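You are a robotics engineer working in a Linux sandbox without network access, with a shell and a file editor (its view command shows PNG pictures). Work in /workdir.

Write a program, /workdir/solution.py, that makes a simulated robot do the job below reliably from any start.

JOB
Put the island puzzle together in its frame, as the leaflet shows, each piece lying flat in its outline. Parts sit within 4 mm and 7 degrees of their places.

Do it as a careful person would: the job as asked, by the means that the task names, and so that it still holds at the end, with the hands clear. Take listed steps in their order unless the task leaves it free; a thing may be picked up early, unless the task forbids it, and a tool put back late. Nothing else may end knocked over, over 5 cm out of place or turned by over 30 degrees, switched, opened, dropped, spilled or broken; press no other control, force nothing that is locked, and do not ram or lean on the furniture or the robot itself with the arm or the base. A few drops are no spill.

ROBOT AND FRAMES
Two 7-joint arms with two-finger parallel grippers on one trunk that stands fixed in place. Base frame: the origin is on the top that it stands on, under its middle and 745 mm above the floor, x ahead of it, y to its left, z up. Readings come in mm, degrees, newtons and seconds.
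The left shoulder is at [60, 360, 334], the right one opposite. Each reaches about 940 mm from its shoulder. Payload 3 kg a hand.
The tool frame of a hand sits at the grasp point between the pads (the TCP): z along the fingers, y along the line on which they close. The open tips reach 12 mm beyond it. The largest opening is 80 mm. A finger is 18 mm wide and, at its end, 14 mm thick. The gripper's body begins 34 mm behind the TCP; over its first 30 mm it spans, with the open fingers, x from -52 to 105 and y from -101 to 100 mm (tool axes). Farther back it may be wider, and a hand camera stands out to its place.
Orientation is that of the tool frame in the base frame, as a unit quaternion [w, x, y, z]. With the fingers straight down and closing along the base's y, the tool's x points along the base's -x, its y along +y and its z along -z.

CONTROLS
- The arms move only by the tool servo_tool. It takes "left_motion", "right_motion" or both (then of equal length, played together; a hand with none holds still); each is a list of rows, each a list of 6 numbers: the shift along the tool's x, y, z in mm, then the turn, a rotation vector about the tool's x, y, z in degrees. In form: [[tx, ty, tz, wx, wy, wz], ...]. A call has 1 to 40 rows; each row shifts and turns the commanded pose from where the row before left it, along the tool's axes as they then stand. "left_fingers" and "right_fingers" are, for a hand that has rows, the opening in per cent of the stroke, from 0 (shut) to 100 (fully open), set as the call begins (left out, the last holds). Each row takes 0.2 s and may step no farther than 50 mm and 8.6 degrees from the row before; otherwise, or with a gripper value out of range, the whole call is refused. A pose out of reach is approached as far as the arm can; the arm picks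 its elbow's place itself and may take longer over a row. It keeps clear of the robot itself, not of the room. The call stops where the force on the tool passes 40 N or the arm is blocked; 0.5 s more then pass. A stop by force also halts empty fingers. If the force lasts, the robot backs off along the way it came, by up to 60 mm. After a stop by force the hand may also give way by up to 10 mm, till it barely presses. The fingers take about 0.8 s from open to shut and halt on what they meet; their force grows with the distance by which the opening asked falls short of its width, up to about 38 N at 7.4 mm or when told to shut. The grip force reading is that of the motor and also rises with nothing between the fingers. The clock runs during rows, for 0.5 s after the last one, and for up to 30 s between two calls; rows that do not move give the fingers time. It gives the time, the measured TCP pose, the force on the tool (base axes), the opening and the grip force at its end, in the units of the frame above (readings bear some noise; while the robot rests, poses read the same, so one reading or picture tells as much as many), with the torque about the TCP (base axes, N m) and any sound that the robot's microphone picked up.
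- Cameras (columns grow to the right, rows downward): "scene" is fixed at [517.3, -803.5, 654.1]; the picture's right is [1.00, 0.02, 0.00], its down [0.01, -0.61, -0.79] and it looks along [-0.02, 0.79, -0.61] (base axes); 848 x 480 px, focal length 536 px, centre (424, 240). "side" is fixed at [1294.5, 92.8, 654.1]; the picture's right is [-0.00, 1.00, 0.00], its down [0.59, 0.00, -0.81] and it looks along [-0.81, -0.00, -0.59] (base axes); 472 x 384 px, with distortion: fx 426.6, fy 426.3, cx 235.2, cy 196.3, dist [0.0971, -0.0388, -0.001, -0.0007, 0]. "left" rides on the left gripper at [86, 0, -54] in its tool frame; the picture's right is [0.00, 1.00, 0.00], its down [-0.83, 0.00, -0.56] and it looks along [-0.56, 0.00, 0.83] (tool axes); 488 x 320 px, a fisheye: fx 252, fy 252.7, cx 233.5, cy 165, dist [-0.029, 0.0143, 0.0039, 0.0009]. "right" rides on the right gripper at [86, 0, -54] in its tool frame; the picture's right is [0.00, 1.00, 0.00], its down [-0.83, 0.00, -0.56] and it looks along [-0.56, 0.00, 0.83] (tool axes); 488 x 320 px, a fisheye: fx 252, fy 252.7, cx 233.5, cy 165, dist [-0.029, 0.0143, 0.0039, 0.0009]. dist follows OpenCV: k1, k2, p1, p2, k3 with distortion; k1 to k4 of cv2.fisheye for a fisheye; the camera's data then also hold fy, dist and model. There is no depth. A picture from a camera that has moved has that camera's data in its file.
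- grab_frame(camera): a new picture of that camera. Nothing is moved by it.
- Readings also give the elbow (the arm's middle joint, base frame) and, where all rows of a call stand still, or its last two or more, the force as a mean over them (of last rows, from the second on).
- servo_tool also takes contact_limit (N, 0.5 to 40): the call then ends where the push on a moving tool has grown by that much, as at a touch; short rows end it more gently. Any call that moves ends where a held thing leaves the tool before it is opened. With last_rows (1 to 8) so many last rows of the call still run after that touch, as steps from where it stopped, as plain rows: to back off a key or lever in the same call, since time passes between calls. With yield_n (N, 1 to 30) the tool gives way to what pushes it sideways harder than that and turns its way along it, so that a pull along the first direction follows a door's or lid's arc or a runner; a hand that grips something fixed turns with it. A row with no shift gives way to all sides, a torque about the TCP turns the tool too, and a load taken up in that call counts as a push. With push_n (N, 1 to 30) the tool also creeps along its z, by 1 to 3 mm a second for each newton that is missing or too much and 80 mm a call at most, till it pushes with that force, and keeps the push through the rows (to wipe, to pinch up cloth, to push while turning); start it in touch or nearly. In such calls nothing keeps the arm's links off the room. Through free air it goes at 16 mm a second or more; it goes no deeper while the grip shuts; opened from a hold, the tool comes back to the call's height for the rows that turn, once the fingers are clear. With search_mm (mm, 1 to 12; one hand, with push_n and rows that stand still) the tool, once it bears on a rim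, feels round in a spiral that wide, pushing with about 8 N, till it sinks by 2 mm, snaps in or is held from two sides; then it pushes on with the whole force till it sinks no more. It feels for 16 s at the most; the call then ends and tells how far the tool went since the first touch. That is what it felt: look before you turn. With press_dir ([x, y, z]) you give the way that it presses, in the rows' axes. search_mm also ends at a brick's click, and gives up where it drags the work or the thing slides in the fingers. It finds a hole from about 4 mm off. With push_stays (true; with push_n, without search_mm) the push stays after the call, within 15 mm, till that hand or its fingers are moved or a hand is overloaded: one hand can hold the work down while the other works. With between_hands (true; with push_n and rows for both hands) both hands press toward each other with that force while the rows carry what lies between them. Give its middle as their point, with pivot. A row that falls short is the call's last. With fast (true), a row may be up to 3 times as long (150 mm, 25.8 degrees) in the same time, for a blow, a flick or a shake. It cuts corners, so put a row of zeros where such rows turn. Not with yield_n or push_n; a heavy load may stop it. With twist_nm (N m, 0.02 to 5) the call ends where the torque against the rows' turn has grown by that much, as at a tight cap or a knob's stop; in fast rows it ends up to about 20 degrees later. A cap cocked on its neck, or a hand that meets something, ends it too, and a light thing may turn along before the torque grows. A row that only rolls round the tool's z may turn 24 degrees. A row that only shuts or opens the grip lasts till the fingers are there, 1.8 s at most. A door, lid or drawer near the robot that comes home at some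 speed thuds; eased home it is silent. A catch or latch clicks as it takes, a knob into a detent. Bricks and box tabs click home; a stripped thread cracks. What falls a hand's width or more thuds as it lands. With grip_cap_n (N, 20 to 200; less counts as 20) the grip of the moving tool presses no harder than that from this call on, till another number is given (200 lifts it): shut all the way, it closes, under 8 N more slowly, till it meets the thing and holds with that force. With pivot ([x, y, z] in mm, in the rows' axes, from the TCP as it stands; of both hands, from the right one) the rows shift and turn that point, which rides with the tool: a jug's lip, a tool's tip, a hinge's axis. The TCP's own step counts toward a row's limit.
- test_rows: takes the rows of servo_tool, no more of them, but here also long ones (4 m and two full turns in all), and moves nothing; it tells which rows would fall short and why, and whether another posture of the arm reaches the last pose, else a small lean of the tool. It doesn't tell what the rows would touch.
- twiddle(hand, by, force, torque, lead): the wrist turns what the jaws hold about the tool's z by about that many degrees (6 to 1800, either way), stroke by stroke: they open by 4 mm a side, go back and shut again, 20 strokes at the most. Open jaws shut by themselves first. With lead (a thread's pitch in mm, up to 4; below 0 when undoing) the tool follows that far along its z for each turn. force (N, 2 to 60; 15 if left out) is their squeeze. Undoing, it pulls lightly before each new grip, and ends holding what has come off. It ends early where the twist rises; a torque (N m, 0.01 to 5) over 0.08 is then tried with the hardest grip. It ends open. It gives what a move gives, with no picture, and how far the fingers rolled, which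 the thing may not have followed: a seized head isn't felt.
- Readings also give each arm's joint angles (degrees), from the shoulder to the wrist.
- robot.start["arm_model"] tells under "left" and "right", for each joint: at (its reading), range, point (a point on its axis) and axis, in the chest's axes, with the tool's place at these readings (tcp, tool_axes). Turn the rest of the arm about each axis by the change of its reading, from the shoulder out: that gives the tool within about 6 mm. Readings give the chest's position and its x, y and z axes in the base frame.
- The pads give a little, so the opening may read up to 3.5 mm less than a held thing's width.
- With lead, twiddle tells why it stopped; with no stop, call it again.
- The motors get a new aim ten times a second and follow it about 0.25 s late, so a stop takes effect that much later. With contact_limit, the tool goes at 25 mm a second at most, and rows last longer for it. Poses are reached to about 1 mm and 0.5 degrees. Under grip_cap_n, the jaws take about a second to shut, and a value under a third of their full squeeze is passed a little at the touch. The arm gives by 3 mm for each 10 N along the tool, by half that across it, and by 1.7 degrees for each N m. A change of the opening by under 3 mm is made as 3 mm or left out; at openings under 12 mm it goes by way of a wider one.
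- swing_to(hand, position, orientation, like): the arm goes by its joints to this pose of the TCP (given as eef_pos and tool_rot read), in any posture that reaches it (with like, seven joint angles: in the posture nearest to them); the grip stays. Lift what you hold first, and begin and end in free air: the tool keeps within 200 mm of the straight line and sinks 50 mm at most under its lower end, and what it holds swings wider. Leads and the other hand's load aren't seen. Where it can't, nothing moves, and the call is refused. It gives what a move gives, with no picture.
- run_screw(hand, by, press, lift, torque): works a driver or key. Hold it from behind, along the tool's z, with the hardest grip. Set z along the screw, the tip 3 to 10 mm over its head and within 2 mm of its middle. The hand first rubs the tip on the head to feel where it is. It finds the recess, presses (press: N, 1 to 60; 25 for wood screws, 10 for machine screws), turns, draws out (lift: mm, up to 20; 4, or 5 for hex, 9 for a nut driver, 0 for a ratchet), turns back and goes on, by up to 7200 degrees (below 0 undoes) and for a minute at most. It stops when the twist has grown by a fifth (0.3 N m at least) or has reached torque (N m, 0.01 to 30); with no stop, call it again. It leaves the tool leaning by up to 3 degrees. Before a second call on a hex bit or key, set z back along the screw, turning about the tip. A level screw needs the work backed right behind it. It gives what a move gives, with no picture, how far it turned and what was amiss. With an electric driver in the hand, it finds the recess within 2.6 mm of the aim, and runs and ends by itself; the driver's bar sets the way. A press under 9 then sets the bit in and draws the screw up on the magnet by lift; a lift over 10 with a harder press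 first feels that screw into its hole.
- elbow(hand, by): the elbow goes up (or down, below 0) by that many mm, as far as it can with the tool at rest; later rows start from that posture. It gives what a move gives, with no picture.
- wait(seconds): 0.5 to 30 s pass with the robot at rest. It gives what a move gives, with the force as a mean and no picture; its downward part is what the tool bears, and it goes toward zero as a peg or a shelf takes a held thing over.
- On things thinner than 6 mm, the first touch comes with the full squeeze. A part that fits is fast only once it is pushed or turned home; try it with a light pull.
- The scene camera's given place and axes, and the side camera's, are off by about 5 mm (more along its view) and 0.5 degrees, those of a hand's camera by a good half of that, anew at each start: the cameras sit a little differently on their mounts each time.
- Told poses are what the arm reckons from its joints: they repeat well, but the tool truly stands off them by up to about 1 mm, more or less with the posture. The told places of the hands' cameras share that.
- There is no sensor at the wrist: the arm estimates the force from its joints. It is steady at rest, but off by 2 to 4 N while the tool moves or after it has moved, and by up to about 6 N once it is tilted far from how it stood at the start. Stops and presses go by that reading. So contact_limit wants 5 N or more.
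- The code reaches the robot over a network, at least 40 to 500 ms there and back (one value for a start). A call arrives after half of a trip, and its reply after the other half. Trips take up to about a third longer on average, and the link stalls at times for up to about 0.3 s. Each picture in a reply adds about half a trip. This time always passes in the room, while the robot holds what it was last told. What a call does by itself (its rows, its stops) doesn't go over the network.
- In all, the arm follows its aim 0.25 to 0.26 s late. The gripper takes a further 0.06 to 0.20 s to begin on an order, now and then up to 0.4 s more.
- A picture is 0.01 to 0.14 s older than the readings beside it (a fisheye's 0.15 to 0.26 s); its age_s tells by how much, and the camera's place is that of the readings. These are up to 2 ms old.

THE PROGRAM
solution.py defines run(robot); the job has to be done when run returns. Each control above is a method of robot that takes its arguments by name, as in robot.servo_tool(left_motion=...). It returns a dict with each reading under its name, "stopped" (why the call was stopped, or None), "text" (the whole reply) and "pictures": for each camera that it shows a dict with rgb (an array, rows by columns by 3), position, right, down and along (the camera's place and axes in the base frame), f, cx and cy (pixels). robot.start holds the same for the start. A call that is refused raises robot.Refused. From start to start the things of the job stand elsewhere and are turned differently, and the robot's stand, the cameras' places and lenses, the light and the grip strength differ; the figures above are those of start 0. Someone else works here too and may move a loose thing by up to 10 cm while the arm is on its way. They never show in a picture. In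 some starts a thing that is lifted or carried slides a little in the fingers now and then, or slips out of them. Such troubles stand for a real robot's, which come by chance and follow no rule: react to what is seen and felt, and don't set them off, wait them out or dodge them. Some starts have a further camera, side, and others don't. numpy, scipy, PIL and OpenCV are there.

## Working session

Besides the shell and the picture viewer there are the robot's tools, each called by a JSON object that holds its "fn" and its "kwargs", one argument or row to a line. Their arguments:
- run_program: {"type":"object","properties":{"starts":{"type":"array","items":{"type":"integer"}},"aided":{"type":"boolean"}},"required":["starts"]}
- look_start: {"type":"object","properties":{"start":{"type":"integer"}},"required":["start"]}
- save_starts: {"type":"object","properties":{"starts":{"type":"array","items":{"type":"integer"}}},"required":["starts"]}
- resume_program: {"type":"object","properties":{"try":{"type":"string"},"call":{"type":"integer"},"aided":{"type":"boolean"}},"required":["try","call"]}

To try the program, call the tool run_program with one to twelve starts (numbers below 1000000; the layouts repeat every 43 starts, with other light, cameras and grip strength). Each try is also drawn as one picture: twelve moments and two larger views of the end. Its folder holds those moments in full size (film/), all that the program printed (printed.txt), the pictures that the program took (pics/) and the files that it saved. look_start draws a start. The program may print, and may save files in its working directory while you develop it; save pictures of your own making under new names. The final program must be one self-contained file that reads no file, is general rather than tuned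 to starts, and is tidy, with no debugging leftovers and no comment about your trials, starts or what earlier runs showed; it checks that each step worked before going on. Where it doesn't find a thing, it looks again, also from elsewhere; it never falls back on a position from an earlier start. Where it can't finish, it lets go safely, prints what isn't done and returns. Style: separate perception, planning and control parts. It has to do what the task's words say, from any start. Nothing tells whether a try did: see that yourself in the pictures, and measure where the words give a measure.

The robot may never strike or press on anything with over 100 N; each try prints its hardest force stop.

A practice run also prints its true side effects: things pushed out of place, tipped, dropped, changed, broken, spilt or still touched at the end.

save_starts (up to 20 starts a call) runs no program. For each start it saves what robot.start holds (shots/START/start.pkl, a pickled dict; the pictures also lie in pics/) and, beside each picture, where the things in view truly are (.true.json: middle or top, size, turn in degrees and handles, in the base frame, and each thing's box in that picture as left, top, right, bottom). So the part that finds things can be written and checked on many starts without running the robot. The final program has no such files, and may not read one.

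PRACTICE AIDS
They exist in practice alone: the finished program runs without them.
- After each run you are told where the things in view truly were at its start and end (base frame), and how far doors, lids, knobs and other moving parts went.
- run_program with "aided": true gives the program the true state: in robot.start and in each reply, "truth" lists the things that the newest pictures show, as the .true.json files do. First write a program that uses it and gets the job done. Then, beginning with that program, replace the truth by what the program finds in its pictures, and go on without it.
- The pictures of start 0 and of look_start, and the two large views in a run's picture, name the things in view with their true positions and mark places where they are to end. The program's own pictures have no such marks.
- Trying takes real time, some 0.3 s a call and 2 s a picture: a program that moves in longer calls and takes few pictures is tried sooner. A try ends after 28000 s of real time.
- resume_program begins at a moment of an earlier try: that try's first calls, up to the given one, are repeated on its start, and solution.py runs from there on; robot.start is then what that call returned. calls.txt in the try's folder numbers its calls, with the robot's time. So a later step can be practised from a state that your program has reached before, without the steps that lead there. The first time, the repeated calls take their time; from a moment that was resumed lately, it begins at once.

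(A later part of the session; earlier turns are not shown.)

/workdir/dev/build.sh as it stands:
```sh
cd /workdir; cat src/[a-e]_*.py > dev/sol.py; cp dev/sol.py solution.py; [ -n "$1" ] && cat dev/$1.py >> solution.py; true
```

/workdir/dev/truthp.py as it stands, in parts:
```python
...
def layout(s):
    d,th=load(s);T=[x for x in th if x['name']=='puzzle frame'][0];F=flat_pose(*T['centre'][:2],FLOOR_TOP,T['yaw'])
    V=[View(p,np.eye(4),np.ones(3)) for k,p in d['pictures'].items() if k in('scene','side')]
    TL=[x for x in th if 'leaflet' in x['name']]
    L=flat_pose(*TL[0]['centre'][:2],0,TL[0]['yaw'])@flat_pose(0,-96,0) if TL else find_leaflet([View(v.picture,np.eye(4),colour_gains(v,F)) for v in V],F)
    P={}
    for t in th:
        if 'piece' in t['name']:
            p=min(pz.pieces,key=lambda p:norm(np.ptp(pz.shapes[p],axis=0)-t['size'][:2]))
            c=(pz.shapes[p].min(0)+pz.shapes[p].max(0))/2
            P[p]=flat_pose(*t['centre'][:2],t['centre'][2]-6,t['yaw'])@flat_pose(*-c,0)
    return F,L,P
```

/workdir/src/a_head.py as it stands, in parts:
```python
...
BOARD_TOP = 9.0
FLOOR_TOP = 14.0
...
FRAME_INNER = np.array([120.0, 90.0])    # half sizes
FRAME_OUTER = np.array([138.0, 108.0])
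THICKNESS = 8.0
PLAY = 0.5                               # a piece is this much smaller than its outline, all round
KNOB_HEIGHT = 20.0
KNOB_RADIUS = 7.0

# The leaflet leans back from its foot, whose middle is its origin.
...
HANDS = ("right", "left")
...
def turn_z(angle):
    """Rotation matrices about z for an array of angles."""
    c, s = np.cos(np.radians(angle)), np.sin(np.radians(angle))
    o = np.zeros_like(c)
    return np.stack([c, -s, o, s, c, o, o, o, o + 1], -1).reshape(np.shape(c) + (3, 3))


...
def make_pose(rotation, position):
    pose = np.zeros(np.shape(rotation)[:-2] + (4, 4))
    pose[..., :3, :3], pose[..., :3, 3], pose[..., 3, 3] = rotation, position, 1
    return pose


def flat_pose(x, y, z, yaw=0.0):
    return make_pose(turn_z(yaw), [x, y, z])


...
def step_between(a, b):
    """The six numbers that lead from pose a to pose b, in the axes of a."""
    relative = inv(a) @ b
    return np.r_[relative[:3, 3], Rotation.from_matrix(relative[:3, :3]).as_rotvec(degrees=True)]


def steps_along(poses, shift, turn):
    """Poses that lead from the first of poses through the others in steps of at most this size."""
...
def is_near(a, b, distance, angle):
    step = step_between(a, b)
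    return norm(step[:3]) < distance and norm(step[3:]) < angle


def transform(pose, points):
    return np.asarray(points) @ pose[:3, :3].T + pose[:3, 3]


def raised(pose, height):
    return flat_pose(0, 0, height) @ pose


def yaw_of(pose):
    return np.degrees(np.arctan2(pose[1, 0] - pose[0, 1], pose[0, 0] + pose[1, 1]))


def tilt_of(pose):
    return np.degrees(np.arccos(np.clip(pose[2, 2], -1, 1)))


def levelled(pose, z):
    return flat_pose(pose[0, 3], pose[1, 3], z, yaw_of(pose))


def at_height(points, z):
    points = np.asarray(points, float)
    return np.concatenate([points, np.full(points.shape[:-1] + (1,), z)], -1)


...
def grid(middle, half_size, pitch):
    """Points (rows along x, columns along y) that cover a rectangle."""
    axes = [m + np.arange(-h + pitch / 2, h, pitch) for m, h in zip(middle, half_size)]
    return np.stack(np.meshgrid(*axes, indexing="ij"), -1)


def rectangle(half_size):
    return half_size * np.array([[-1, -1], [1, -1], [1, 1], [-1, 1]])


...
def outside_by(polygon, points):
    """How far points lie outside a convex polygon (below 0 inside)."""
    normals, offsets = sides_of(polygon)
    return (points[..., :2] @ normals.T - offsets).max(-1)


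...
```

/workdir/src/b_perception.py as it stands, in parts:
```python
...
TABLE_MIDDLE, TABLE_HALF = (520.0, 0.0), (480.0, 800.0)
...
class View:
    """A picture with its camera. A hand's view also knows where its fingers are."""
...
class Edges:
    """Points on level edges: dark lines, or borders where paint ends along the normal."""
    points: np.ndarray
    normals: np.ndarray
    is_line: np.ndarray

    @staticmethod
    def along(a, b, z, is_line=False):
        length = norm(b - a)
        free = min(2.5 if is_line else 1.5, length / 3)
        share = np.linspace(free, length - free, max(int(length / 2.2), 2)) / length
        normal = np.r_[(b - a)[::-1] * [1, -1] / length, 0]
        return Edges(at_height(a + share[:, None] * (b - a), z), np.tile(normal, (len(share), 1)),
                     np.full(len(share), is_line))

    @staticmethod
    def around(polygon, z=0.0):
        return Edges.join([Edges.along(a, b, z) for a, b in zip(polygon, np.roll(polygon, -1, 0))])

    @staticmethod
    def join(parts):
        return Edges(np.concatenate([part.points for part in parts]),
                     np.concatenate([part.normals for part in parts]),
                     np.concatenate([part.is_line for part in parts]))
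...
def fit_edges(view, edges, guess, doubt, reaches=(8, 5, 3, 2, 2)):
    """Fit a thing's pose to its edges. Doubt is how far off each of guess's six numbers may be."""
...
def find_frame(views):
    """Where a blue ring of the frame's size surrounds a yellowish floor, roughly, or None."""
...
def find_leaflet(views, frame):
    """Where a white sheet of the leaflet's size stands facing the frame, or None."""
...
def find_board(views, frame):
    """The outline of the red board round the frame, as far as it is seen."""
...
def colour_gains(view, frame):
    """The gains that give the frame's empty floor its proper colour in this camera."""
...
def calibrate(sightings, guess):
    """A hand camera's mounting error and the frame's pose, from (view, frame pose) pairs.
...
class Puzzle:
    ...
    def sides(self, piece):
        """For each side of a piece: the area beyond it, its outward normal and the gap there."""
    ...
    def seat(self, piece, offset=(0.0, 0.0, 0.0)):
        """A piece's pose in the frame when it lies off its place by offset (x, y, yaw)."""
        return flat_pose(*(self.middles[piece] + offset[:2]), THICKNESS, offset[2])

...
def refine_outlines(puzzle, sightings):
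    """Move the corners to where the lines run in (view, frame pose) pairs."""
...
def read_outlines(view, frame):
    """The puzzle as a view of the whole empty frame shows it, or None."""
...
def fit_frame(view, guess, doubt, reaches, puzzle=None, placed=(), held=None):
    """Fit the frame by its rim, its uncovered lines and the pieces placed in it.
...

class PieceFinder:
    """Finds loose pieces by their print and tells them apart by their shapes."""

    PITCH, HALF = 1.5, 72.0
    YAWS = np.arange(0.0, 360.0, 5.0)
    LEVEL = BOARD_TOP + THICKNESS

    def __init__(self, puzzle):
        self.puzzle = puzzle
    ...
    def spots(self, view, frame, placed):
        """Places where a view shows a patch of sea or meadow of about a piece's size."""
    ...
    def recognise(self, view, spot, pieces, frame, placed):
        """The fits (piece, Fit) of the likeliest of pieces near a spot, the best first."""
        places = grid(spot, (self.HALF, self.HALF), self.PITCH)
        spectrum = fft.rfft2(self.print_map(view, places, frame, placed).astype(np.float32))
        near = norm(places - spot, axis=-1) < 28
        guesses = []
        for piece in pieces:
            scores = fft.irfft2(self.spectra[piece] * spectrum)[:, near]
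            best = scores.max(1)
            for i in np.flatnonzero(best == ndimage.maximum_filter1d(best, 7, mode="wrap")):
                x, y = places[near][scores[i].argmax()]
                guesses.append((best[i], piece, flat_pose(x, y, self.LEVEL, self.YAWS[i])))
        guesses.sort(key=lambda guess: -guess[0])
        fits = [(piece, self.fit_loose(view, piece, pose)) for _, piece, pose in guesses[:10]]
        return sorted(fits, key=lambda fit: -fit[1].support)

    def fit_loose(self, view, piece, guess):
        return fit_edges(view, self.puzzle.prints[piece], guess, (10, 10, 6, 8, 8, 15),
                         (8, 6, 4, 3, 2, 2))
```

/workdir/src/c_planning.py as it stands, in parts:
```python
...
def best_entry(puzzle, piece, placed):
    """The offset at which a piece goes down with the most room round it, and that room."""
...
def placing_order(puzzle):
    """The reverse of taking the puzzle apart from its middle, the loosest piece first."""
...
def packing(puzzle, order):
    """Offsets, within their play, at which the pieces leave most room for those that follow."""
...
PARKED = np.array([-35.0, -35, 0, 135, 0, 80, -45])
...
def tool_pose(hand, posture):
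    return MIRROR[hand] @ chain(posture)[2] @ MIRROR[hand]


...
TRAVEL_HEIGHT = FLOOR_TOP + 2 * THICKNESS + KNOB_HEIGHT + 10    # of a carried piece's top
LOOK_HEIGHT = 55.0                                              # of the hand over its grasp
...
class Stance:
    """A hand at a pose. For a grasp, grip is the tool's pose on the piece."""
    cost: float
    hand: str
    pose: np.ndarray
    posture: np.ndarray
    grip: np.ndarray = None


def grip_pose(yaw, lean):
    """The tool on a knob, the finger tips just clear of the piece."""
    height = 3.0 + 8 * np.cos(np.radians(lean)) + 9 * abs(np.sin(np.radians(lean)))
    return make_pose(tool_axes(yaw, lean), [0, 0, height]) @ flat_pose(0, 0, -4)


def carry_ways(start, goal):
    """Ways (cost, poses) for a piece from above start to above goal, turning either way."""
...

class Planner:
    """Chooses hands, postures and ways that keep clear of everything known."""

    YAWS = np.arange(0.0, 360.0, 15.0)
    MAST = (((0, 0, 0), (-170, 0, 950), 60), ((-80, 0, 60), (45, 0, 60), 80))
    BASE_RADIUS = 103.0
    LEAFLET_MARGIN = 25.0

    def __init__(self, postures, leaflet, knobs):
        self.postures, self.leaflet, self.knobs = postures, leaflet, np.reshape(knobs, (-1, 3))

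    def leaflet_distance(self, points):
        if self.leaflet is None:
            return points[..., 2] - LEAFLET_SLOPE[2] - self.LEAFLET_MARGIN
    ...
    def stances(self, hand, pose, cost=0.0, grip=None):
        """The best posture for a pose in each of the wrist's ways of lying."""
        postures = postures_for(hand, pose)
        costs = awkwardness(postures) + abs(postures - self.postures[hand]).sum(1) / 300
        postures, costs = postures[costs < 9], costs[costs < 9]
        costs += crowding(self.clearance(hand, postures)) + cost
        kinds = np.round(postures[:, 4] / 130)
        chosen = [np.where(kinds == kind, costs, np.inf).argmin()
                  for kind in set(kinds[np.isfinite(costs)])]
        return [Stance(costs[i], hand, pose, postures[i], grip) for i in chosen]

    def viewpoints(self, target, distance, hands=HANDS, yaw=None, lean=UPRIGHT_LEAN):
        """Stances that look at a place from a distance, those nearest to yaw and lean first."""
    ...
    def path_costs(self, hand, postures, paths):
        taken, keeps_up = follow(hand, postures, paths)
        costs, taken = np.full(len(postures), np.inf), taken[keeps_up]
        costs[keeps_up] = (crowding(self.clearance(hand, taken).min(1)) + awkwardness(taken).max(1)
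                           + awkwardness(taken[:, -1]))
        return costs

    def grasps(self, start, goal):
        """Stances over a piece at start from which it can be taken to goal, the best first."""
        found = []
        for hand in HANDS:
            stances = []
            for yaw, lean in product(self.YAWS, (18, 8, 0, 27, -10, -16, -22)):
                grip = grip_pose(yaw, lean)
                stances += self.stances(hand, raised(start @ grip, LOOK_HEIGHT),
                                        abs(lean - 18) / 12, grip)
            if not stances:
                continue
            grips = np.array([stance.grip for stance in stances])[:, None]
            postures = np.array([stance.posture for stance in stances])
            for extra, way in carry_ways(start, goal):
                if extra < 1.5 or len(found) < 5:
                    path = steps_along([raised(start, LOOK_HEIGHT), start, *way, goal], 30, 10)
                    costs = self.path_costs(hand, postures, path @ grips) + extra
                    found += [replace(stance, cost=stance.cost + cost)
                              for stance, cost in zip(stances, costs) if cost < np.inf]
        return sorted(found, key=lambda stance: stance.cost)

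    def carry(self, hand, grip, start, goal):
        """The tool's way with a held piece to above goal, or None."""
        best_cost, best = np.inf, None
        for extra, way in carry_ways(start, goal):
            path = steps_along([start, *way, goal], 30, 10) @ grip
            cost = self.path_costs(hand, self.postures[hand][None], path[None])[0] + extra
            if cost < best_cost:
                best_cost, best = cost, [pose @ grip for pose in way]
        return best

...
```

View /workdir/v/a.png

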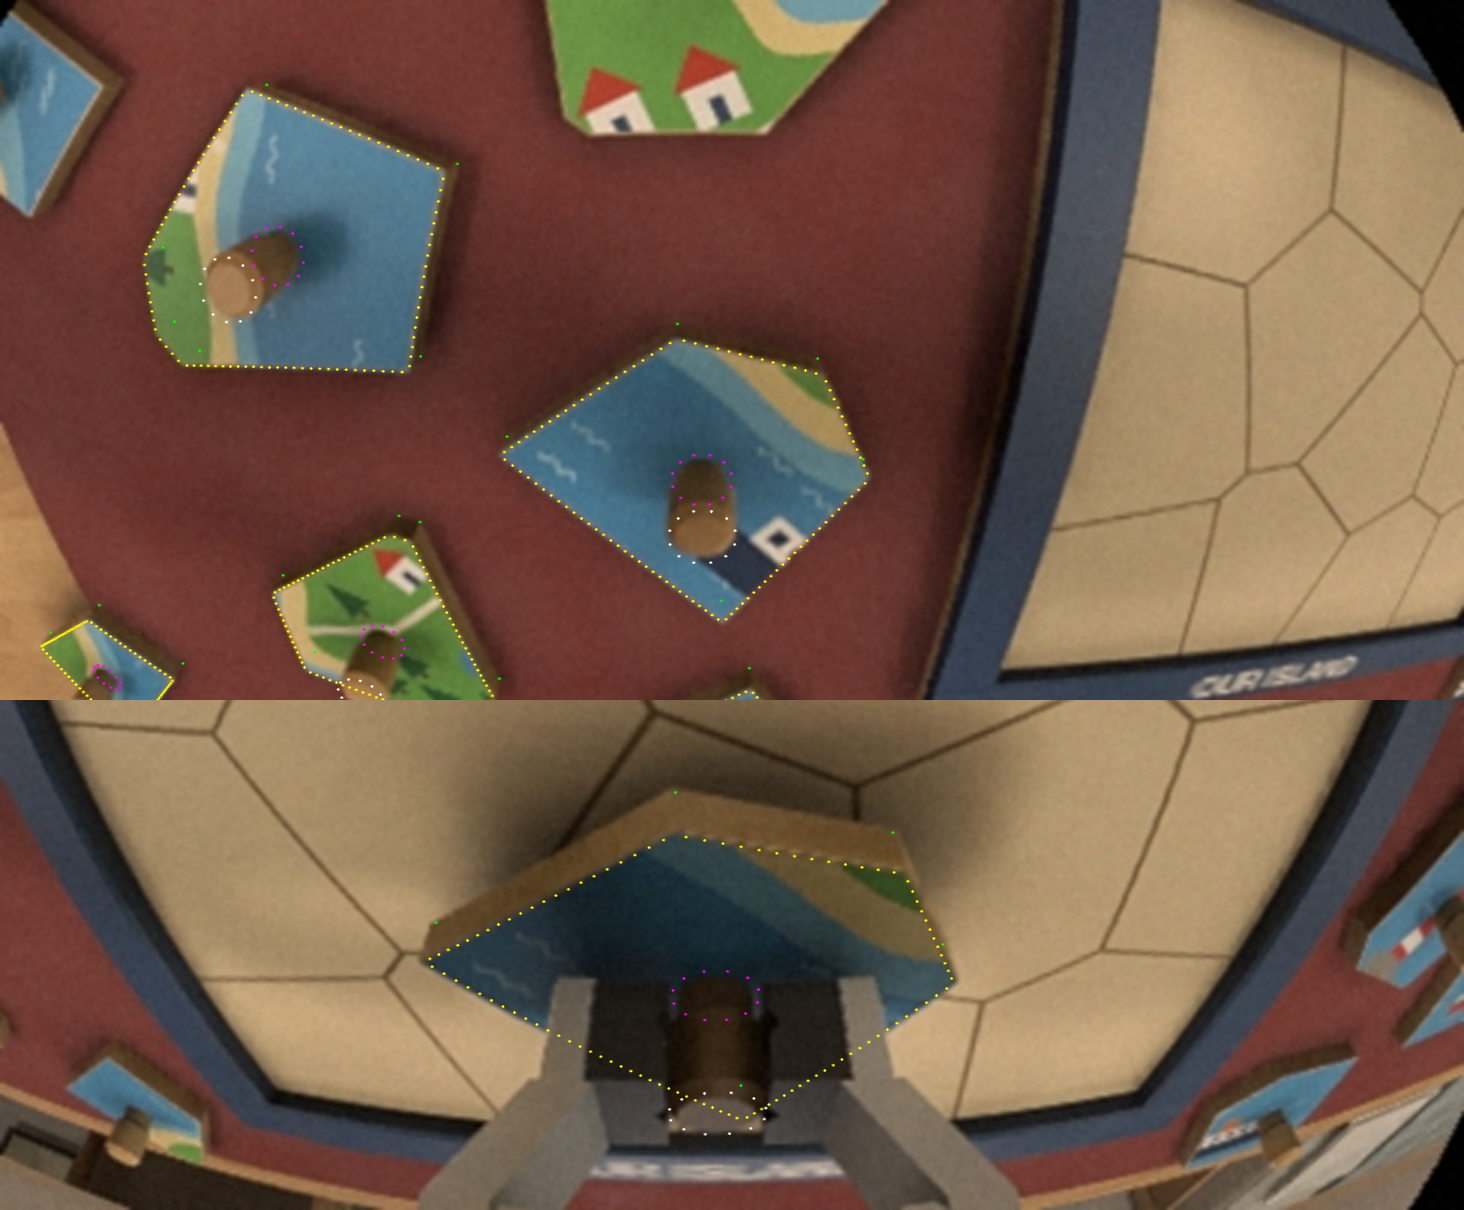

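```bash
cd /workdir && python - <<'E'
p='src/a_head.py';s=open(p).read()
s=s.replace("KNOB_HEIGHT = 20.0\nKNOB_RADIUS = 7.0\n","KNOB_HEIGHT = 19.4\nKNOB_RADIUS = 6.4                        # half way up; a mm less at its foot and top\n")
open(p,'w').write(s)
p='src/b_perception.py';s=open(p).read()
s=s.replace('''    @staticmethod
    def join(''','''    @staticmethod
    def of_knob(eye):
        """The contour of a knob as seen from eye."""
        normals = turn_z(np.arange(0.0, 360.0, 15.0))[..., 0]
        level = np.clip(-(normals @ eye) / eye[2] * KNOB_HEIGHT / 4, -1, 1)[:, None]
        points = normals * (KNOB_RADIUS - level ** 2) + (level + 1) * [0, 0, KNOB_HEIGHT / 2]
        return Edges(points, -normals, np.zeros(len(points), bool))

    @staticmethod
    def join(''')
a=s.index("    def fit_loose");s=s[:a].rstrip()+"\n\n"
s=s.replace("""        fits = [(piece, self.fit_loose(view, piece, pose)) for _, piece, pose in guesses[:10]]
""","""        fits = [(piece, fit_piece(view, self.puzzle, piece, pose, (10, 10, 6, 8, 8, 15)))
                for _, piece, pose in guesses[:10]]
""")
s=s.replace('''class PieceFinder:''','''def fit_piece(view, puzzle, piece, guess, doubt, reaches=(8, 6, 4, 3, 2, 2)):
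    """Fit a lying piece by the border of its print and by its knob."""
    knob = Edges.of_knob(transform(inv(guess), view.eye))
    return fit_edges(view, Edges.join([puzzle.prints[piece], knob]), guess, doubt, reaches)


def rested(view, puzzle, piece, pose):
    """A lying piece's pose, made exact where it lies flat on the table, the board or the floor."""
    level = min((0.0, BOARD_TOP, FLOOR_TOP), key=lambda z: abs(z + THICKNESS - pose[2, 3]))
    level += THICKNESS
    if tilt_of(pose) > 2.5 or abs(pose[2, 3] - level) > 3:
        return pose
    doubt = (3, 3, 0.2, 0.2, 0.2, 3)
    return fit_piece(view, puzzle, piece, levelled(pose, level), doubt, (4, 3, 2)).pose


def fit_held(view, puzzle, piece, grip, measured):
    """Fit the piece in the hand. A grip that was measured before stands unless the piece slid."""
    edges, guess = puzzle.prints[piece], view.tool @ inv(grip)
    doubt = (0.05,) * 6 if measured else (1.0, 1.0, 0.3, 1.0, 1.0, 4.0)
    still = fit_edges(view, edges, guess, doubt, (2,) if measured else (8, 5, 3, 2, 2))
    slid = max((fit_edges(view, edges, guess @ flat_pose(0, 0, -drop, turn), (3, 3, 2, 3, 3, 8),
                          (12, 8, 5, 3, 2, 2)) for drop, turn in product((0, 5), (0, -10, 10))),
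               key=lambda fit: fit.support)
    return slid if slid.support > still.support + 0.15 else still


class PieceFinder:''')
open(p,'w').write(s)

p='src/c_planning.py';s=open(p).read()
s=s.replace("MAST = (((0, 0, 0), (-170, 0, 950), 60), ((-80, 0, 60), (45, 0, 60), 80))",
"MAST = (((0, 0, 100), (-150, 0, 950), 45), ((-80, 0, 95), (40, 0, 95), 42),\n            ((0, 0, 0), (0, 0, 35), 58))")
s=s.replace('''    """A hand at a pose. For a grasp, grip is the tool's pose on the piece."""''','''    """A hand at a pose. For a grasp: the tool's pose on the piece, and where the piece goes."""''')
s=s.replace("    grip: np.ndarray = None\n","    grip: np.ndarray = None\n    goal: np.ndarray = None\n")
s=s.replace("postures, costs = postures[costs < 9], costs[costs < 9]","postures, costs = postures[costs < 12], costs[costs < 12]")
a=s.index("    def grasps(");b=s.index("    def carry(")
s=s[:a]+'''    def grasps(self, start, goals):
        """Stances over a piece from which it can be taken to one of goals, the best first."""
        found = []
        for hand in HANDS:
            stances = []
            for yaw, lean in product(self.YAWS, self.LEANS):
                grip = grip_pose(yaw, lean)
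                stances += self.stances(hand, raised(start @ grip, LOOK_HEIGHT),
                                        abs(lean - self.LEANS[0]) / 12, grip)
            if not stances:
                continue
            grips = np.array([stance.grip for stance in stances])[:, None]
            postures = np.array([stance.posture for stance in stances])
            for goal in goals:
                for extra, way in carry_ways(start, goal):
                    if extra < 1.5 or len(found) < 5:
                        path = steps_along([raised(start, LOOK_HEIGHT), start, *way, goal], 30, 10)
                        costs = self.path_costs(hand, postures, path @ grips) + extra
                        found += [replace(stance, cost=stance.cost + cost, goal=goal)
                                  for stance, cost in zip(stances, costs) if cost < np.inf]
        return sorted(found, key=lambda stance: stance.cost)

'''+s[b:]
s=s.replace("    YAWS = np.arange(0.0, 360.0, 15.0)\n","    YAWS = np.arange(0.0, 360.0, 15.0)\n    LEANS = (18, 8, 0, 27, -10, -16, -22)    # the first shows a held piece best\n")
s=s.replace('''class Planner:''','''def resting_places(start, board, frame, taken):
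    """Free, flat places toward the frame where a piece can be put down to be gripped anew.

    Taken lists the other pieces as (shape, pose).
    """
    radius = 50.0
    places = at_height(grid(frame[:2, 3], (400, 400), 10.0).reshape(-1, 2), 0.0)
    local = transform(inv(frame), places)
    free = (outside_by(board, places) < -radius) & (outside_by(rectangle(FRAME_OUTER), local) > radius)
    free |= outside_by(rectangle(FRAME_INNER), local) < -radius
    free &= norm(places - start[:3, 3], axis=1) > radius
    for shape, pose in taken:
        free &= outside_by(shape, transform(inv(pose), places)) > radius
    places, chosen = places[free], []
    for pull in (3.0, 1.0, 0.5):
        if len(places):
            lengths = cdist(places, [start[:3, 3], frame[:3, 3]]) ** 2 @ [1, pull]
            chosen.append(places[lengths.argmin()])
            places = places[norm(places - chosen[-1], axis=1) > radius]
    return [flat_pose(x, y, THICKNESS + (FLOOR_TOP if in_frame else BOARD_TOP), yaw_of(start) + turn)
            for x, y, z in chosen for turn in (0, -50, 50)
            for in_frame in [outside_by(rectangle(FRAME_INNER), transform(inv(frame), [x, y, z])) < 0]]


class Planner:''')
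open(p,'w').write(s)
E
cat > src/d_control.py <<'E'

# ======================================================================================
# Control
# ======================================================================================

BRISK, STEADY, CAREFUL, CREEPING = (35, 8), (20, 7), (5, 2), (1.2, 0.6)    # mm and degrees a row
OPEN, AJAR, SHUT = 50, 34, 0                                               # per cent of the stroke
TOUCH_FORCE = 6.0


class Mishap(Exception):
    """A step has not worked."""


class Control:
    """Moves the hands and keeps the latest readings."""

    def __init__(self, robot):
        self.robot, self.readings = robot, robot.start
        self.aims = {hand: self.pose(hand) for hand in HANDS}

    def pose(self, hand):
        rotation = Rotation.from_quat(np.roll(self.readings[f"{hand}_tool_rot"], -1))
        return make_pose(rotation.as_matrix(), self.readings[f"{hand}_eef_pos"])

    def posture(self, hand):
        return np.array(self.readings[f"{hand}_joint angles"], float)

    def opening(self, hand):
        return self.readings[f"{hand}_opening"]

    def holds_knob(self, hand):
        return abs(self.opening(hand) - 2 * KNOB_RADIUS) < 5

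    def picture(self, camera):
        return self.robot.grab_frame(camera=camera)["pictures"][camera]

    def servo(self, hand, rows, **options):
        self.readings = self.robot.servo_tool(**{f"{hand}_motion": rows}, **options)
        return not self.readings["stopped"]

    def set_fingers(self, hand, opening):
        self.servo(hand, [[0.0] * 6] * 4, **{f"{hand}_fingers": opening})

    def move(self, hand, poses, pace, guarded=False):
        """Go straight through poses and come to rest. Tells whether the hand got there."""
        steps = [self.aims[hand], *steps_along([self.aims[hand], *poses], *pace)]
        rows = [step_between(a, b).tolist() for a, b in zip(steps, steps[1:])] + [[0.0] * 6] * 3
        options = {"contact_limit": TOUCH_FORCE} if guarded else {}
        arrived = all(self.servo(hand, rows[i:i + 40], **options) for i in range(0, len(rows), 40))
        arrived = arrived and is_near(self.pose(hand), poses[-1], 4, 2)
        self.aims[hand] = poses[-1] if arrived else self.pose(hand)
        return arrived

    def rise(self, hand, height, pace=BRISK):
        """Go straight up to a height, if below it."""
        lack = height - self.aims[hand][2, 3]
        return lack <= 0 or self.move(hand, [raised(self.aims[hand], lack)], pace)

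    def trim(self, hand, pose, tolerance):
        """Take out the sideways error that the readings show at a pose."""
        for _ in range(4):
            error = step_between(np.eye(4), make_pose(pose[:3, :3] @ self.pose(hand)[:3, :3].T,
                                                      (pose - self.pose(hand))[:3, 3]))
            if norm(error[:2]) + 0.6 * abs(error[5]) < tolerance:
                return
            self.aims[hand] = self.pose(hand)
            self.move(hand, [pose], CREEPING)

    def swing(self, hand, route, pose):
        """Go by the joints through a route of postures, the last of which reaches pose."""
        stops = []
        for a, b in zip([self.posture(hand), *route], route):
            stops += list(np.linspace(a, b, int(abs(b - a)[:6].max() / 70) + 2)[1:])
        for posture in stops:
            aim = pose if posture is stops[-1] else tool_pose(hand, posture)
            orientation = np.roll(Rotation.from_matrix(aim[:3, :3]).as_quat(), 1)
            try:
                self.readings = self.robot.swing_to(hand=hand, position=aim[:3, 3].tolist(),
                                                    orientation=orientation.tolist(),
                                                    like=posture.tolist())
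            except self.robot.Refused as refusal:
                raise Mishap(f"the {hand} arm may not swing: {refusal}") from None
            arrived = not self.readings["stopped"] and is_near(self.pose(hand), aim, 6, 3)
            self.aims[hand] = aim if arrived else self.pose(hand)
            if not arrived:
                raise Mishap(f"the {hand} arm was stopped on its way")
        self.readings = self.robot.wait(seconds=0.6)

E
cat > src/e_job.py <<'E'

# ======================================================================================
# The job
# ======================================================================================

SAFE_HEIGHT = 400.0
ATTEMPTS = 6    # for each piece


class Job:
    """What is known of the table, and the steps of the work."""

    def __init__(self, robot):
        self.control = Control(robot)
        self.first_pictures = robot.start["pictures"]
        self.fixed_cameras = [camera for camera in self.first_pictures if camera not in HANDS]
        self.corrections = {camera: np.eye(4) for camera in self.first_pictures}
        self.gains = {camera: np.ones(3) for camera in self.first_pictures}
        self.frame = self.leaflet = self.board = self.puzzle = self.finder = self.packing = None
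        self.loose = {}     # piece: its pose
        self.placed = {}    # piece: its offset from its place
        self.leads = []     # places where something like a piece was glimpsed

    # ---- Getting about and looking ----

    def others(self, piece=None):
        """The poses of all known pieces but one."""
        poses = {other: self.frame @ self.puzzle.seat(other, offset)
                 for other, offset in self.placed.items()}
        return {other: pose for other, pose in {**poses, **self.loose}.items() if other != piece}

    def planner(self, piece=None):
        knobs = [transform(pose, [0, 0, KNOB_HEIGHT - KNOB_RADIUS])
                 for pose in self.others(piece).values()]
        return Planner({hand: self.control.posture(hand) for hand in HANDS}, self.leaflet, knobs)

    def park(self, hand):
        if abs(self.control.posture(hand) - PARKED).max() > 12:
            route = self.planner().route(hand, PARKED)
            if route is None:
                raise Mishap(f"the {hand} arm has no free way back")
            self.control.swing(hand, route, tool_pose(hand, PARKED))

    def go_to(self, stances):
        """Take up the first of stances to which there is a way, with the other arm parked."""
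        reason = "no arm has a way there"
        for stance in stances[:8]:
            route = self.planner().route(stance.hand, stance.posture)
            if route is None:
                continue
            self.park(HANDS[stance.hand == HANDS[0]])
            try:
                self.control.swing(stance.hand, route, stance.pose)
                return stance
            except Mishap as mishap:
                reason = mishap
        raise Mishap(reason)

    def view(self, camera, picture=None):
        hand = (self.control.pose(camera), self.control.opening(camera)) if camera in HANDS else ()
        return View(picture or self.control.picture(camera), self.corrections[camera],
                    self.gains[camera], *hand)

    def look_at(self, target, distance, **wishes):
        hand = self.go_to(self.planner().viewpoints(target, distance, **wishes)).hand
        return self.view(hand)

    # ---- Getting to know the workplace ----

    def find_workplace(self):
        """Find the frame, the leaflet and the board, first from afar and then from above."""
        for hand in HANDS:
            if not self.control.rise(hand, SAFE_HEIGHT):
                raise Mishap(f"the {hand} hand cannot rise")
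        views = [self.view(camera, self.first_pictures[camera]) for camera in self.fixed_cameras]
        for hand in HANDS:
            self.park(hand)
        self.frame = find_frame(views)
        for y in (0, -300, 300):
            if self.frame is None:
                self.frame = find_frame([self.look_at(np.r_[TABLE_MIDDLE[0], y, 0], 520)])
        if self.frame is None:
            raise Mishap("the frame is not to be seen")
        views = [View(view.picture, np.eye(4), colour_gains(view, self.frame)) for view in views]
        leaflet = find_leaflet(views, self.frame)
        facing = yaw_of(self.frame if leaflet is None else leaflet) - 90
        for turn in (0, 180, 90, -90):
            view = self.look_at(self.frame[:3, 3], 520, yaw=facing + turn)
            frame = find_frame([view])
            if frame is not None:
                self.frame = frame
                views.append(View(view.picture, np.eye(4), colour_gains(view, frame),
                                  view.tool, view.opening))
                self.leaflet = find_leaflet(views, frame)
                if self.leaflet is not None:
                    self.board = find_board(views, frame)
                    return views
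        raise Mishap("the frame and the leaflet are not to be made out")

    def sight_frame(self, hand, turn, lean, distance):
        """A view of the frame and the frame's pose in it, or None."""
        view = self.look_at(self.frame[:3, 3], distance, hands=[hand],
                            yaw=yaw_of(self.frame) + turn, lean=lean)
        if self.gains[hand].std() == 0:
            self.gains[hand] = colour_gains(view, self.frame)
            view = self.view(hand, view.picture)
        fit = fit_frame(view, self.frame, (10, 10, 6, 1, 1, 5), (14, 8, 4, 2))
        fit = fit_frame(view, fit.pose, (3, 3, 3, 1, 1, 1), (4, 3, 2, 2), self.puzzle)
        return (view, fit.pose) if fit.support > 0.7 else None

    def study_frame(self, hand):
        """Look at the frame from several sides to read its outlines and calibrate the camera."""
        sightings = []
        for turn, lean, distance in ((-90, 27, 270), (-150, 15, 200), (0, 10, 200), (70, 20, 190),
                                     (90, 27, 290), (-90, 20, 310), (-45, 15, 220), (30, 27, 220)):
            sighting = self.sight_frame(hand, turn, lean, distance)
            if sighting is None:
                continue
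            sightings.append(sighting)
            self.puzzle = self.puzzle or read_outlines(*sighting)
            self.corrections[hand], self.frame, spread = calibrate(sightings, sighting[1])
            if self.puzzle and len(sightings) >= 4 and spread < 0.8:
                return sightings
        raise Mishap(f"the {hand} camera does not show the frame clearly")

    def prepare(self):
        views = self.find_workplace()
        sightings = [sighting for hand in HANDS for sighting in self.study_frame(hand)]
        self.puzzle = refine_outlines(self.puzzle, sightings)
        self.finder = PieceFinder(self.puzzle)
        for view in views:
            self.leads += self.finder.spots(view, self.frame, self.placed)
        for view, _ in sightings:
            self.note_pieces(view)
        self.search(self.puzzle.pieces)

    # ---- Keeping track of the pieces ----

    def note_pieces(self, view):
        """Enter the loose pieces that a view shows beyond doubt. Gives their numbers."""
        missing = [piece for piece in self.puzzle.pieces if piece not in self.placed]
        found = {}
        for spot in self.finder.spots(view, self.frame, self.placed):
            fits = self.finder.recognise(view, spot, missing, self.frame, self.placed)
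            piece, fit = fits[0]
            rival = max([other.support for name, other in fits
                         if name != piece or not is_near(other.pose, fit.pose, 20, 25)], default=0)
            if fit.seen > 0.9 and fit.support > max(0.75, rival + 0.07, found.get(piece, 0)):
                found[piece] = fit.support
                self.loose[piece] = rested(view, self.puzzle, piece, fit.pose)
            else:
                self.leads.append(spot)
        return list(found)

    def search(self, pieces):
        """Follow the leads, then sweep the table, until pieces are all found."""
        sweep = [transform(self.frame, [x, y, 0])[:2]
                 for x in (0, -220, -420, 220, 420) for y in (-100, 130)]
        visited = [np.full(2, np.inf)]
        while set(pieces) - set(self.others()) and len(visited) < 30:
            known = [pose[:2, 3] for pose in self.loose.values()] + visited
            self.leads = [lead for lead in self.leads if cdist([lead], known).min() > 40
                          and outside_by(self.board, lead) < 200]
            if not self.leads and not sweep:
                return
            if self.leads:
                company = (cdist(self.leads, self.leads) < 90).sum(1)
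                visited.append(self.leads[company.argmax()])
            else:
                visited.append(sweep.pop(0))
            try:
                self.note_pieces(self.look_at(np.r_[visited[-1], BOARD_TOP], 240))
            except Mishap as mishap:
                print(f"A place cannot be looked at: {mishap}.")

    def track_frame(self, view, held=None):
        """The frame's pose as this view shows it."""
        for reaches in ((6, 4, 3, 2, 2), (24, 16, 8, 4, 3, 2, 2)):
            fit = fit_frame(view, self.frame, (4, 4, 1, 0.3, 0.3, 2), reaches, self.puzzle,
                            self.placed, held)
            if fit.support > 0.4:
                self.frame = levelled(fit.pose, FLOOR_TOP)
                return fit.pose
        raise Mishap("the frame is not where it was")

    def check_seat(self, view, frame, piece):
        """Measure a piece in the frame. Tells whether it lies flat in its outline."""
        guess = frame @ self.puzzle.seat(piece, self.placed[piece])
        fit = fit_piece(view, self.puzzle, piece, guess, (2, 2, 0.1, 0.1, 0.1, 2), (4, 3, 2, 2))
        offset = self.puzzle.offset(piece, inv(frame) @ fit.pose)
        seated = fit.support > 0.4 and norm(offset[:2]) < 3.2 and abs(offset[2]) < 5
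        if seated:
            self.placed[piece] = offset
        return seated

    # ---- Moving a piece ----

    def choose_grasps(self, piece):
        """Grasps that take a piece to its place, or else to where it can be gripped anew."""
        planner, start = self.planner(piece), self.loose[piece]
        direct = planner.grasps(start, [self.frame @ self.puzzle.seat(piece)])
        grasps = [replace(grasp, goal=None) for grasp in direct]
        if not direct or direct[0].cost > 7:
            taken = [(self.puzzle.shapes[other], pose) for other, pose in self.others(piece).items()]
            places = resting_places(start, self.board, self.frame, taken)
            grasps += [replace(grasp, cost=grasp.cost + 3) for grasp in planner.grasps(start, places)]
        return sorted(grasps, key=lambda grasp: grasp.cost)

    def approach(self, piece):
        """Bring a hand over a piece and make sure that the piece still lies there."""
        for _ in range(4):
            self.search([piece])
            if piece not in self.loose:
                raise Mishap("it is not to be found")
            grasp = self.go_to(self.choose_grasps(piece))
            self.control.set_fingers(grasp.hand, OPEN)
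            expected = self.loose.pop(piece)
            if piece not in self.note_pieces(self.view(grasp.hand)):
                self.leads.append(expected[:2, 3])
            elif is_near(self.loose[piece], expected, 12, 12):
                return grasp
        raise Mishap("it is not where it was seen")

    def measure_grip(self, view, piece, grip, measured=True):
        fit = fit_held(view, self.puzzle, piece, grip, measured)
        if fit.support < 0.3:
            raise Mishap("it is not to be made out in the hand")
        return inv(fit.pose) @ view.tool

    def pick_up(self, piece, hand, grip):
        """Grip a piece's knob and lift it. Gives the grip as it has turned out."""
        control, start = self.control, self.loose[piece]
        if not (control.move(hand, [raised(start @ grip, 28)], STEADY)
                and control.move(hand, [start @ grip], CAREFUL, guarded=True)):
            raise Mishap("the fingers did not get down to its knob")
        control.set_fingers(hand, SHUT)
        if not control.holds_knob(hand):
            raise Mishap("the fingers missed its knob")
        hold = inv(control.pose(hand)) @ start
        hold[1, 3] = 0.0
        lifted = raised(start @ grip, max(TRAVEL_HEIGHT - start[2, 3], 15))
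        if not (control.move(hand, [lifted], STEADY) and control.holds_knob(hand)):
            raise Mishap("it did not come up with the hand")
        return self.measure_grip(self.view(hand), piece, inv(hold), measured=False)

    def carry(self, piece, hand, grip, goal):
        start = self.control.aims[hand] @ inv(grip)
        way = self.planner(piece).carry(hand, grip, start, goal)
        if way is None:
            raise Mishap("there is no way to carry it")
        if not (self.control.move(hand, way, STEADY) and self.control.holds_knob(hand)):
            raise Mishap("it did not arrive with the hand")

    def let_go(self, hand):
        self.control.set_fingers(hand, AJAR)
        self.control.move(hand, [raised(self.control.aims[hand], LOOK_HEIGHT + 15)], STEADY)

    def put_down(self, piece, hand, grip, goal):
        """Set a piece down at a resting place."""
        grip = self.measure_grip(self.view(hand), piece, grip)
        if self.control.move(hand, [raised(goal @ grip, 5)], CAREFUL, guarded=True):
            self.control.move(hand, [raised(goal @ grip, -0.5)], CREEPING, guarded=True)
        self.let_go(hand)
        self.loose[piece] = goal

    def sight_entry(self, piece, hand, grip):
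        """Measure the held piece and the frame in one picture. Gives the grip and the frame."""
        view = self.view(hand)
        grip = self.measure_grip(view, piece, grip)
        return grip, self.track_frame(view, (piece, view.tool @ inv(grip)))

    def insert(self, piece, hand, grip):
        """Lower a piece where it has most room, slide it into its place and let go."""
        control, hover = self.control, THICKNESS + 4
        entry, room = best_entry(self.puzzle, piece, self.placed)

        def tool_at(offset, height):
            return raised(frame @ self.puzzle.seat(piece, offset), height) @ grip

        grip, frame = self.sight_entry(piece, hand, grip)
        for nudge in np.array([[0, 0, 0], [1, 0, 0], [-1, 0, 0], [0, 1, 0], [0, -1, 0]]):
            if not control.move(hand, [tool_at(entry, hover)], CAREFUL, guarded=not nudge.any()):
                raise Mishap("something is in the way over its place")
            grip, frame = self.sight_entry(piece, hand, grip)
            control.trim(hand, tool_at(entry + nudge, hover), max(room / 4, 0.35))
            if control.move(hand, [tool_at(entry + nudge, 1.5)], CREEPING, guarded=True):
                break
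        else:
            raise Mishap("it does not go in")
        rest = entry if len(self.placed) == len(self.puzzle.pieces) - 1 else self.packing[piece]
        if not control.move(hand, [tool_at(rest, 1.0)], CREEPING, guarded=True):
            rest = self.puzzle.offset(piece, inv(frame) @ control.pose(hand) @ inv(grip))
        control.move(hand, [tool_at(rest, -0.3)], CREEPING, guarded=True)
        self.let_go(hand)
        self.placed[piece] = rest
        del self.loose[piece]
        view = self.view(hand)
        frame = self.track_frame(view)
        for other, _, _ in self.puzzle.sides(piece):
            if other in self.placed:
                self.check_seat(view, frame, other)
        if not self.check_seat(view, frame, piece):
            print("NOT SEATED", piece)

    def place(self, piece):
        """Take a piece one step on: to its place, or to a resting place on the way."""
        grasp = self.approach(piece)
        grip = self.pick_up(piece, grasp.hand, grasp.grip)
        if grasp.goal is None:
            self.carry(piece, grasp.hand, grip, self.frame @ self.puzzle.seat(piece))
            self.insert(piece, grasp.hand, grip)
        else:
            self.carry(piece, grasp.hand, grip, grasp.goal)
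            self.put_down(piece, grasp.hand, grip, grasp.goal)

    def recover(self):
        """Set down whatever a hand holds and lift the hands clear."""
        for hand in HANDS:
            pose = self.control.pose(hand)
            if pose[2, 3] < 150:
                self.leads.append(pose[:2, 3])
            if self.control.holds_knob(hand):
                self.control.move(hand, [raised(pose, 22 - pose[2, 3])], CREEPING, guarded=True)
            if self.control.opening(hand) < 20:
                self.control.set_fingers(hand, AJAR)
            self.control.rise(hand, 100, STEADY)

    def assemble(self):
        order = placing_order(self.puzzle)
        self.packing = packing(self.puzzle, order)
        for piece in order:
            for _ in range(ATTEMPTS):
                if piece in self.placed:
                    break
                try:
                    self.place(piece)
                except Mishap as mishap:
                    print(f"Piece {piece}: {mishap}.")
                    self.loose.pop(piece, None)
                    self.recover()
        for turn in (-90, 90):
            view = self.look_at(self.frame[:3, 3], 250, yaw=yaw_of(self.frame) + turn)
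            frame = self.track_frame(view)
            print([self.check_seat(view, frame, piece) for piece in list(self.placed)])


def run(robot):
    job = Job(robot)
    try:
        job.prepare()
        job.assemble()
    except Mishap as mishap:
        print(f"Stopped: {mishap}.")
        job.recover()
E
cat > dev/log.py <<'E'


# ---- dev logging (not in the final file)
import pickle as _pk, time as _time, traceback as _tb
np.set_printoptions(suppress=True, precision=2, linewidth=200)
_LOG = []; _VIEWS = []; _J = [None]; _EV = []
def _log(*a):
    j = _J[0]; _LOG.append(f"[{j.control.readings['time_s'] if j else 0:7.1f} v{len(_VIEWS)-1}] " + " ".join(str(x) for x in a))
def _p6(p): return np.r_[p[:3, 3], yaw_of(p), tilt_of(p)]
def _wrap(owner, name, after):
    old = owner[name] if isinstance(owner, dict) else getattr(owner, name)
    def new(*a, **k):
        try: r = old(*a, **k)
        except Mishap as m:
            _log('MISHAP in', name, m); raise
        after(r, *a, **k); return r
    if isinstance(owner, dict): owner[name] = new
    else: setattr(owner, name, new)
def _view(r, j, cam, picture=None):
    pic = dict(r.picture); pic['rgb'] = cv2.imencode('.png', pic['rgb'])[1]
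    _VIEWS.append(dict(cam=cam, picture=pic, corr=j.corrections[cam], gains=r.gains, tool=r.tool, opening=r.opening, frame=j.frame, placed=dict(j.placed), loose=dict(j.loose)))
_wrap(Job, 'view', _view)
def _mv(r, c, h, poses, pace, guarded=False):
    R = c.readings; _log('  move', h, poses[-1][:3, 3], 'err', (c.pose(h) - poses[-1])[:3, 3], round(norm(step_between(c.pose(h), poses[-1])[3:]), 2), 'F', R[h + '_ft_force'], R[h + '_opening'], 'g' * guarded, '' if r else 'SHORT', R['stopped'] or '')
_wrap(Control, 'move', _mv)
_wrap(Control, 'swing', lambda r, c, h, route, pose: _log('  swing', h, len(route), pose[:3, 3], c.posture(h), 'dq', abs(c.posture(h) - route[-1]).max().round(1)))
_wrap(Control, 'set_fingers', lambda r, c, h, o: _log('  fingers', h, o, c.opening(h), c.readings[h + '_gripper_force'], c.readings[h + '_ft_force']))
def _sv(r, c, *a, **k):
    for l in c.readings['text'].split('\n'):
        if 'sound' in l.lower() or 'heard' in l.lower(): _log('SOUND', l)
_wrap(Control, 'servo', _sv)
_wrap(Job, 'go_to', lambda r, j, s: _log('goto', r.hand, 'cost', round(r.cost, 1), 'of', len(s), 'lean', round(np.degrees(np.arcsin(r.pose[2, 0]))), '' if r.goal is None else ('STAGE', r.goal[:3, 3])))
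_wrap(Job, 'note_pieces', lambda r, j, v: _log('noted', r, 'known', len(j.others())))
_wrap(Job, 'approach', lambda r, j, p: _log('approached', p, _p6(j.loose[p])))
_wrap(Job, 'find_workplace', lambda r, j: _log('frame', _p6(j.frame), 'leaflet', transform(j.leaflet, [0, 96, 0]), yaw_of(j.leaflet)))
_G = globals()
_wrap(_G, 'calibrate', lambda r, s, g: _log('calib', step_between(np.eye(4), r[0]), _p6(r[1]), round(r[2], 2)))
_wrap(_G, 'fit_frame', lambda r, v, g, *a, **k: _log('  framefit', step_between(g, r.pose), round(r.support, 2), round(r.seen, 2)))
def _fh(r, v, pz, p, grip, m):
    _VIEWS[-1]['held'] = (p, grip, m); _log('  held', p, step_between(v.tool @ inv(grip), r.pose), 'intool', (inv(v.tool) @ r.pose)[:3, 3], round(r.support, 2), round(r.seen, 2))
_wrap(_G, 'fit_held', _fh)
_LAST = [None]
_wrap(_G, 'fit_piece', lambda r, *a, **k: _LAST.__setitem__(0, r))
_wrap(Job, 'check_seat', lambda r, j, v, f, p: _log('seat', p, r, j.placed.get(p), 'want', j.packing[p][:2], round(_LAST[0].support, 2)))
_wrap(Job, 'sight_entry', lambda r, j, p, h, g: _log('entry', p, *best_entry(j.puzzle, p, j.placed)))
_wrap(Job, '__init__', lambda r, j, robot: _J.__setitem__(0, j))
_run = run
def run(robot):
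    t = _time.time()
    try: _run(robot)
    except Exception: print(_tb.format_exc()[-1500:])
    j = _J[0]
    open('log.txt', 'w').write("\n".join(_LOG) + "\n")
    _pk.dump(dict(views=_VIEWS, corners=j.puzzle and j.puzzle.corners, leaflet=j.leaflet, board=j.board), open('views.pkl', 'wb'))
    print('robot s', j.control.readings['time_s'], 'real s', round(_time.time() - t), 'views', len(_VIEWS), 'short', sum('SHORT' in l for l in _LOG), 'mishaps', sum('MISHAP' in l for l in _LOG))
E
sh dev/build.sh log; python -c "import solution"
```

```text
(no output)
```

{"fn": "run_program", "kwargs": {
  "starts": [3]
}}

```text
start 3: the program ran to its end; ended at 1075 s after 617 calls; force stops 0; side effects: none; picture: runs/008_start3/film.png
truly, at the start (base frame, mm): puzzle piece middle [459.0, 185.0, 23.0], turned 70.0 degrees; puzzle piece middle [651.0, -447.0, 23.0], turned -49.0 degrees; puzzle piece middle [459.0, -223.0, 23.0], turned 114.0 degrees; puzzle piece middle [566.0, 180.0, 23.0], turned 56.0 degrees; puzzle piece middle [677.0, -220.0, 23.0], turned 36.0 degrees; puzzle piece middle [620.0, -306.0, 23.0], turned 133.0 degrees; puzzle piece middle [515.0, 302.0, 23.0], turned -83.0 degrees; puzzle piece middle [681.0, 410.0, 22.0], turned 28.0 degrees; puzzle piece middle [458.0, -391.0, 23.0], turned 138.0 degrees; puzzle piece middle [615.0, 272.0, 23.0], turned 97.0 degrees; puzzle piece middle [510.0, -311.0, 23.0], turned 162.0 degrees; puzzle piece middle [561.0, -221.0, 23.0], turned 46.0 degrees; puzzle piece middle [671.0, 181.0, 23.0], turned 98.0 degrees; puzzle frame middle [540.0, -20.0, 15.0], turned 90.0 degrees; red work board middle [565.0, -20.0, 5.0], turned 90.0 degrees; red t-shirt middle [540.0, 686.0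, 28.0], its own corners (two of the hem, then the upper outer ends) [[603.0, 668.0, 2.0], [574.0, 755.0, 2.0], [544.0, 782.0, 1.0], [584.0, 604.0, 1.0]], the middle of its top edge [440.0, 707.0, 2.0], 20% lying open
truly, at the end (base frame, mm): puzzle piece middle [479.0, -110.0, 28.0], turned 90.0 degrees; puzzle piece middle [474.0, -50.0, 28.0], turned 90.0 degrees; puzzle piece middle [483.0, 5.0, 28.0], turned 90.0 degrees; puzzle piece middle [478.0, 66.0, 28.0], turned 90.0 degrees; puzzle piece middle [544.0, -110.0, 28.0], turned 90.0 degrees; puzzle piece middle [522.0, -65.0, 28.0], turned 90.0 degrees; puzzle piece middle [544.0, -28.0, 28.0], turned 90.0 degrees; puzzle piece middle [537.0, 29.0, 28.0], turned 90.0 degrees; puzzle piece middle [535.0, 78.0, 28.0], turned 90.0 degrees; puzzle piece middle [598.0, -106.0, 28.0], turned 90.0 degrees; puzzle piece middle [592.0, -53.0, 28.0], turned 90.0 degrees; puzzle piece middle [598.0, 6.0, 28.0], turned 90.0 degrees; puzzle piece middle [595.0, 68.0, 28.0], turned 90.0 degrees; puzzle frame middle [538.0, -20.0, 15.0], turned 90.0 degrees; red work board middle [565.0, -20.0, 5.0], turned 90.0 degrees; island puzzle leaflet middle [228.0, -36.0, 133.0], turned 106.0 degrees
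A place cannot be looked at: no arm has a way there.
NOT SEATED 0
Piece 9: it is not to be found.
A place cannot be looked at: no arm has a way there.
NOT SEATED 9
[np.True_, np.True_, np.False_, np.True_, np.True_, np.True_, np.True_, np.True_, np.False_, np.True_, np.True_, np.False_, np.False_]
[np.True_, np.True_, np.True_, np.True_, np.True_, np.True_, np.True_, np.True_, np.True_, np.True_, np.True_, np.False_, np.False_]
robot s 1074.3 real s 1206 views 159 short 0 mishaps 3
```

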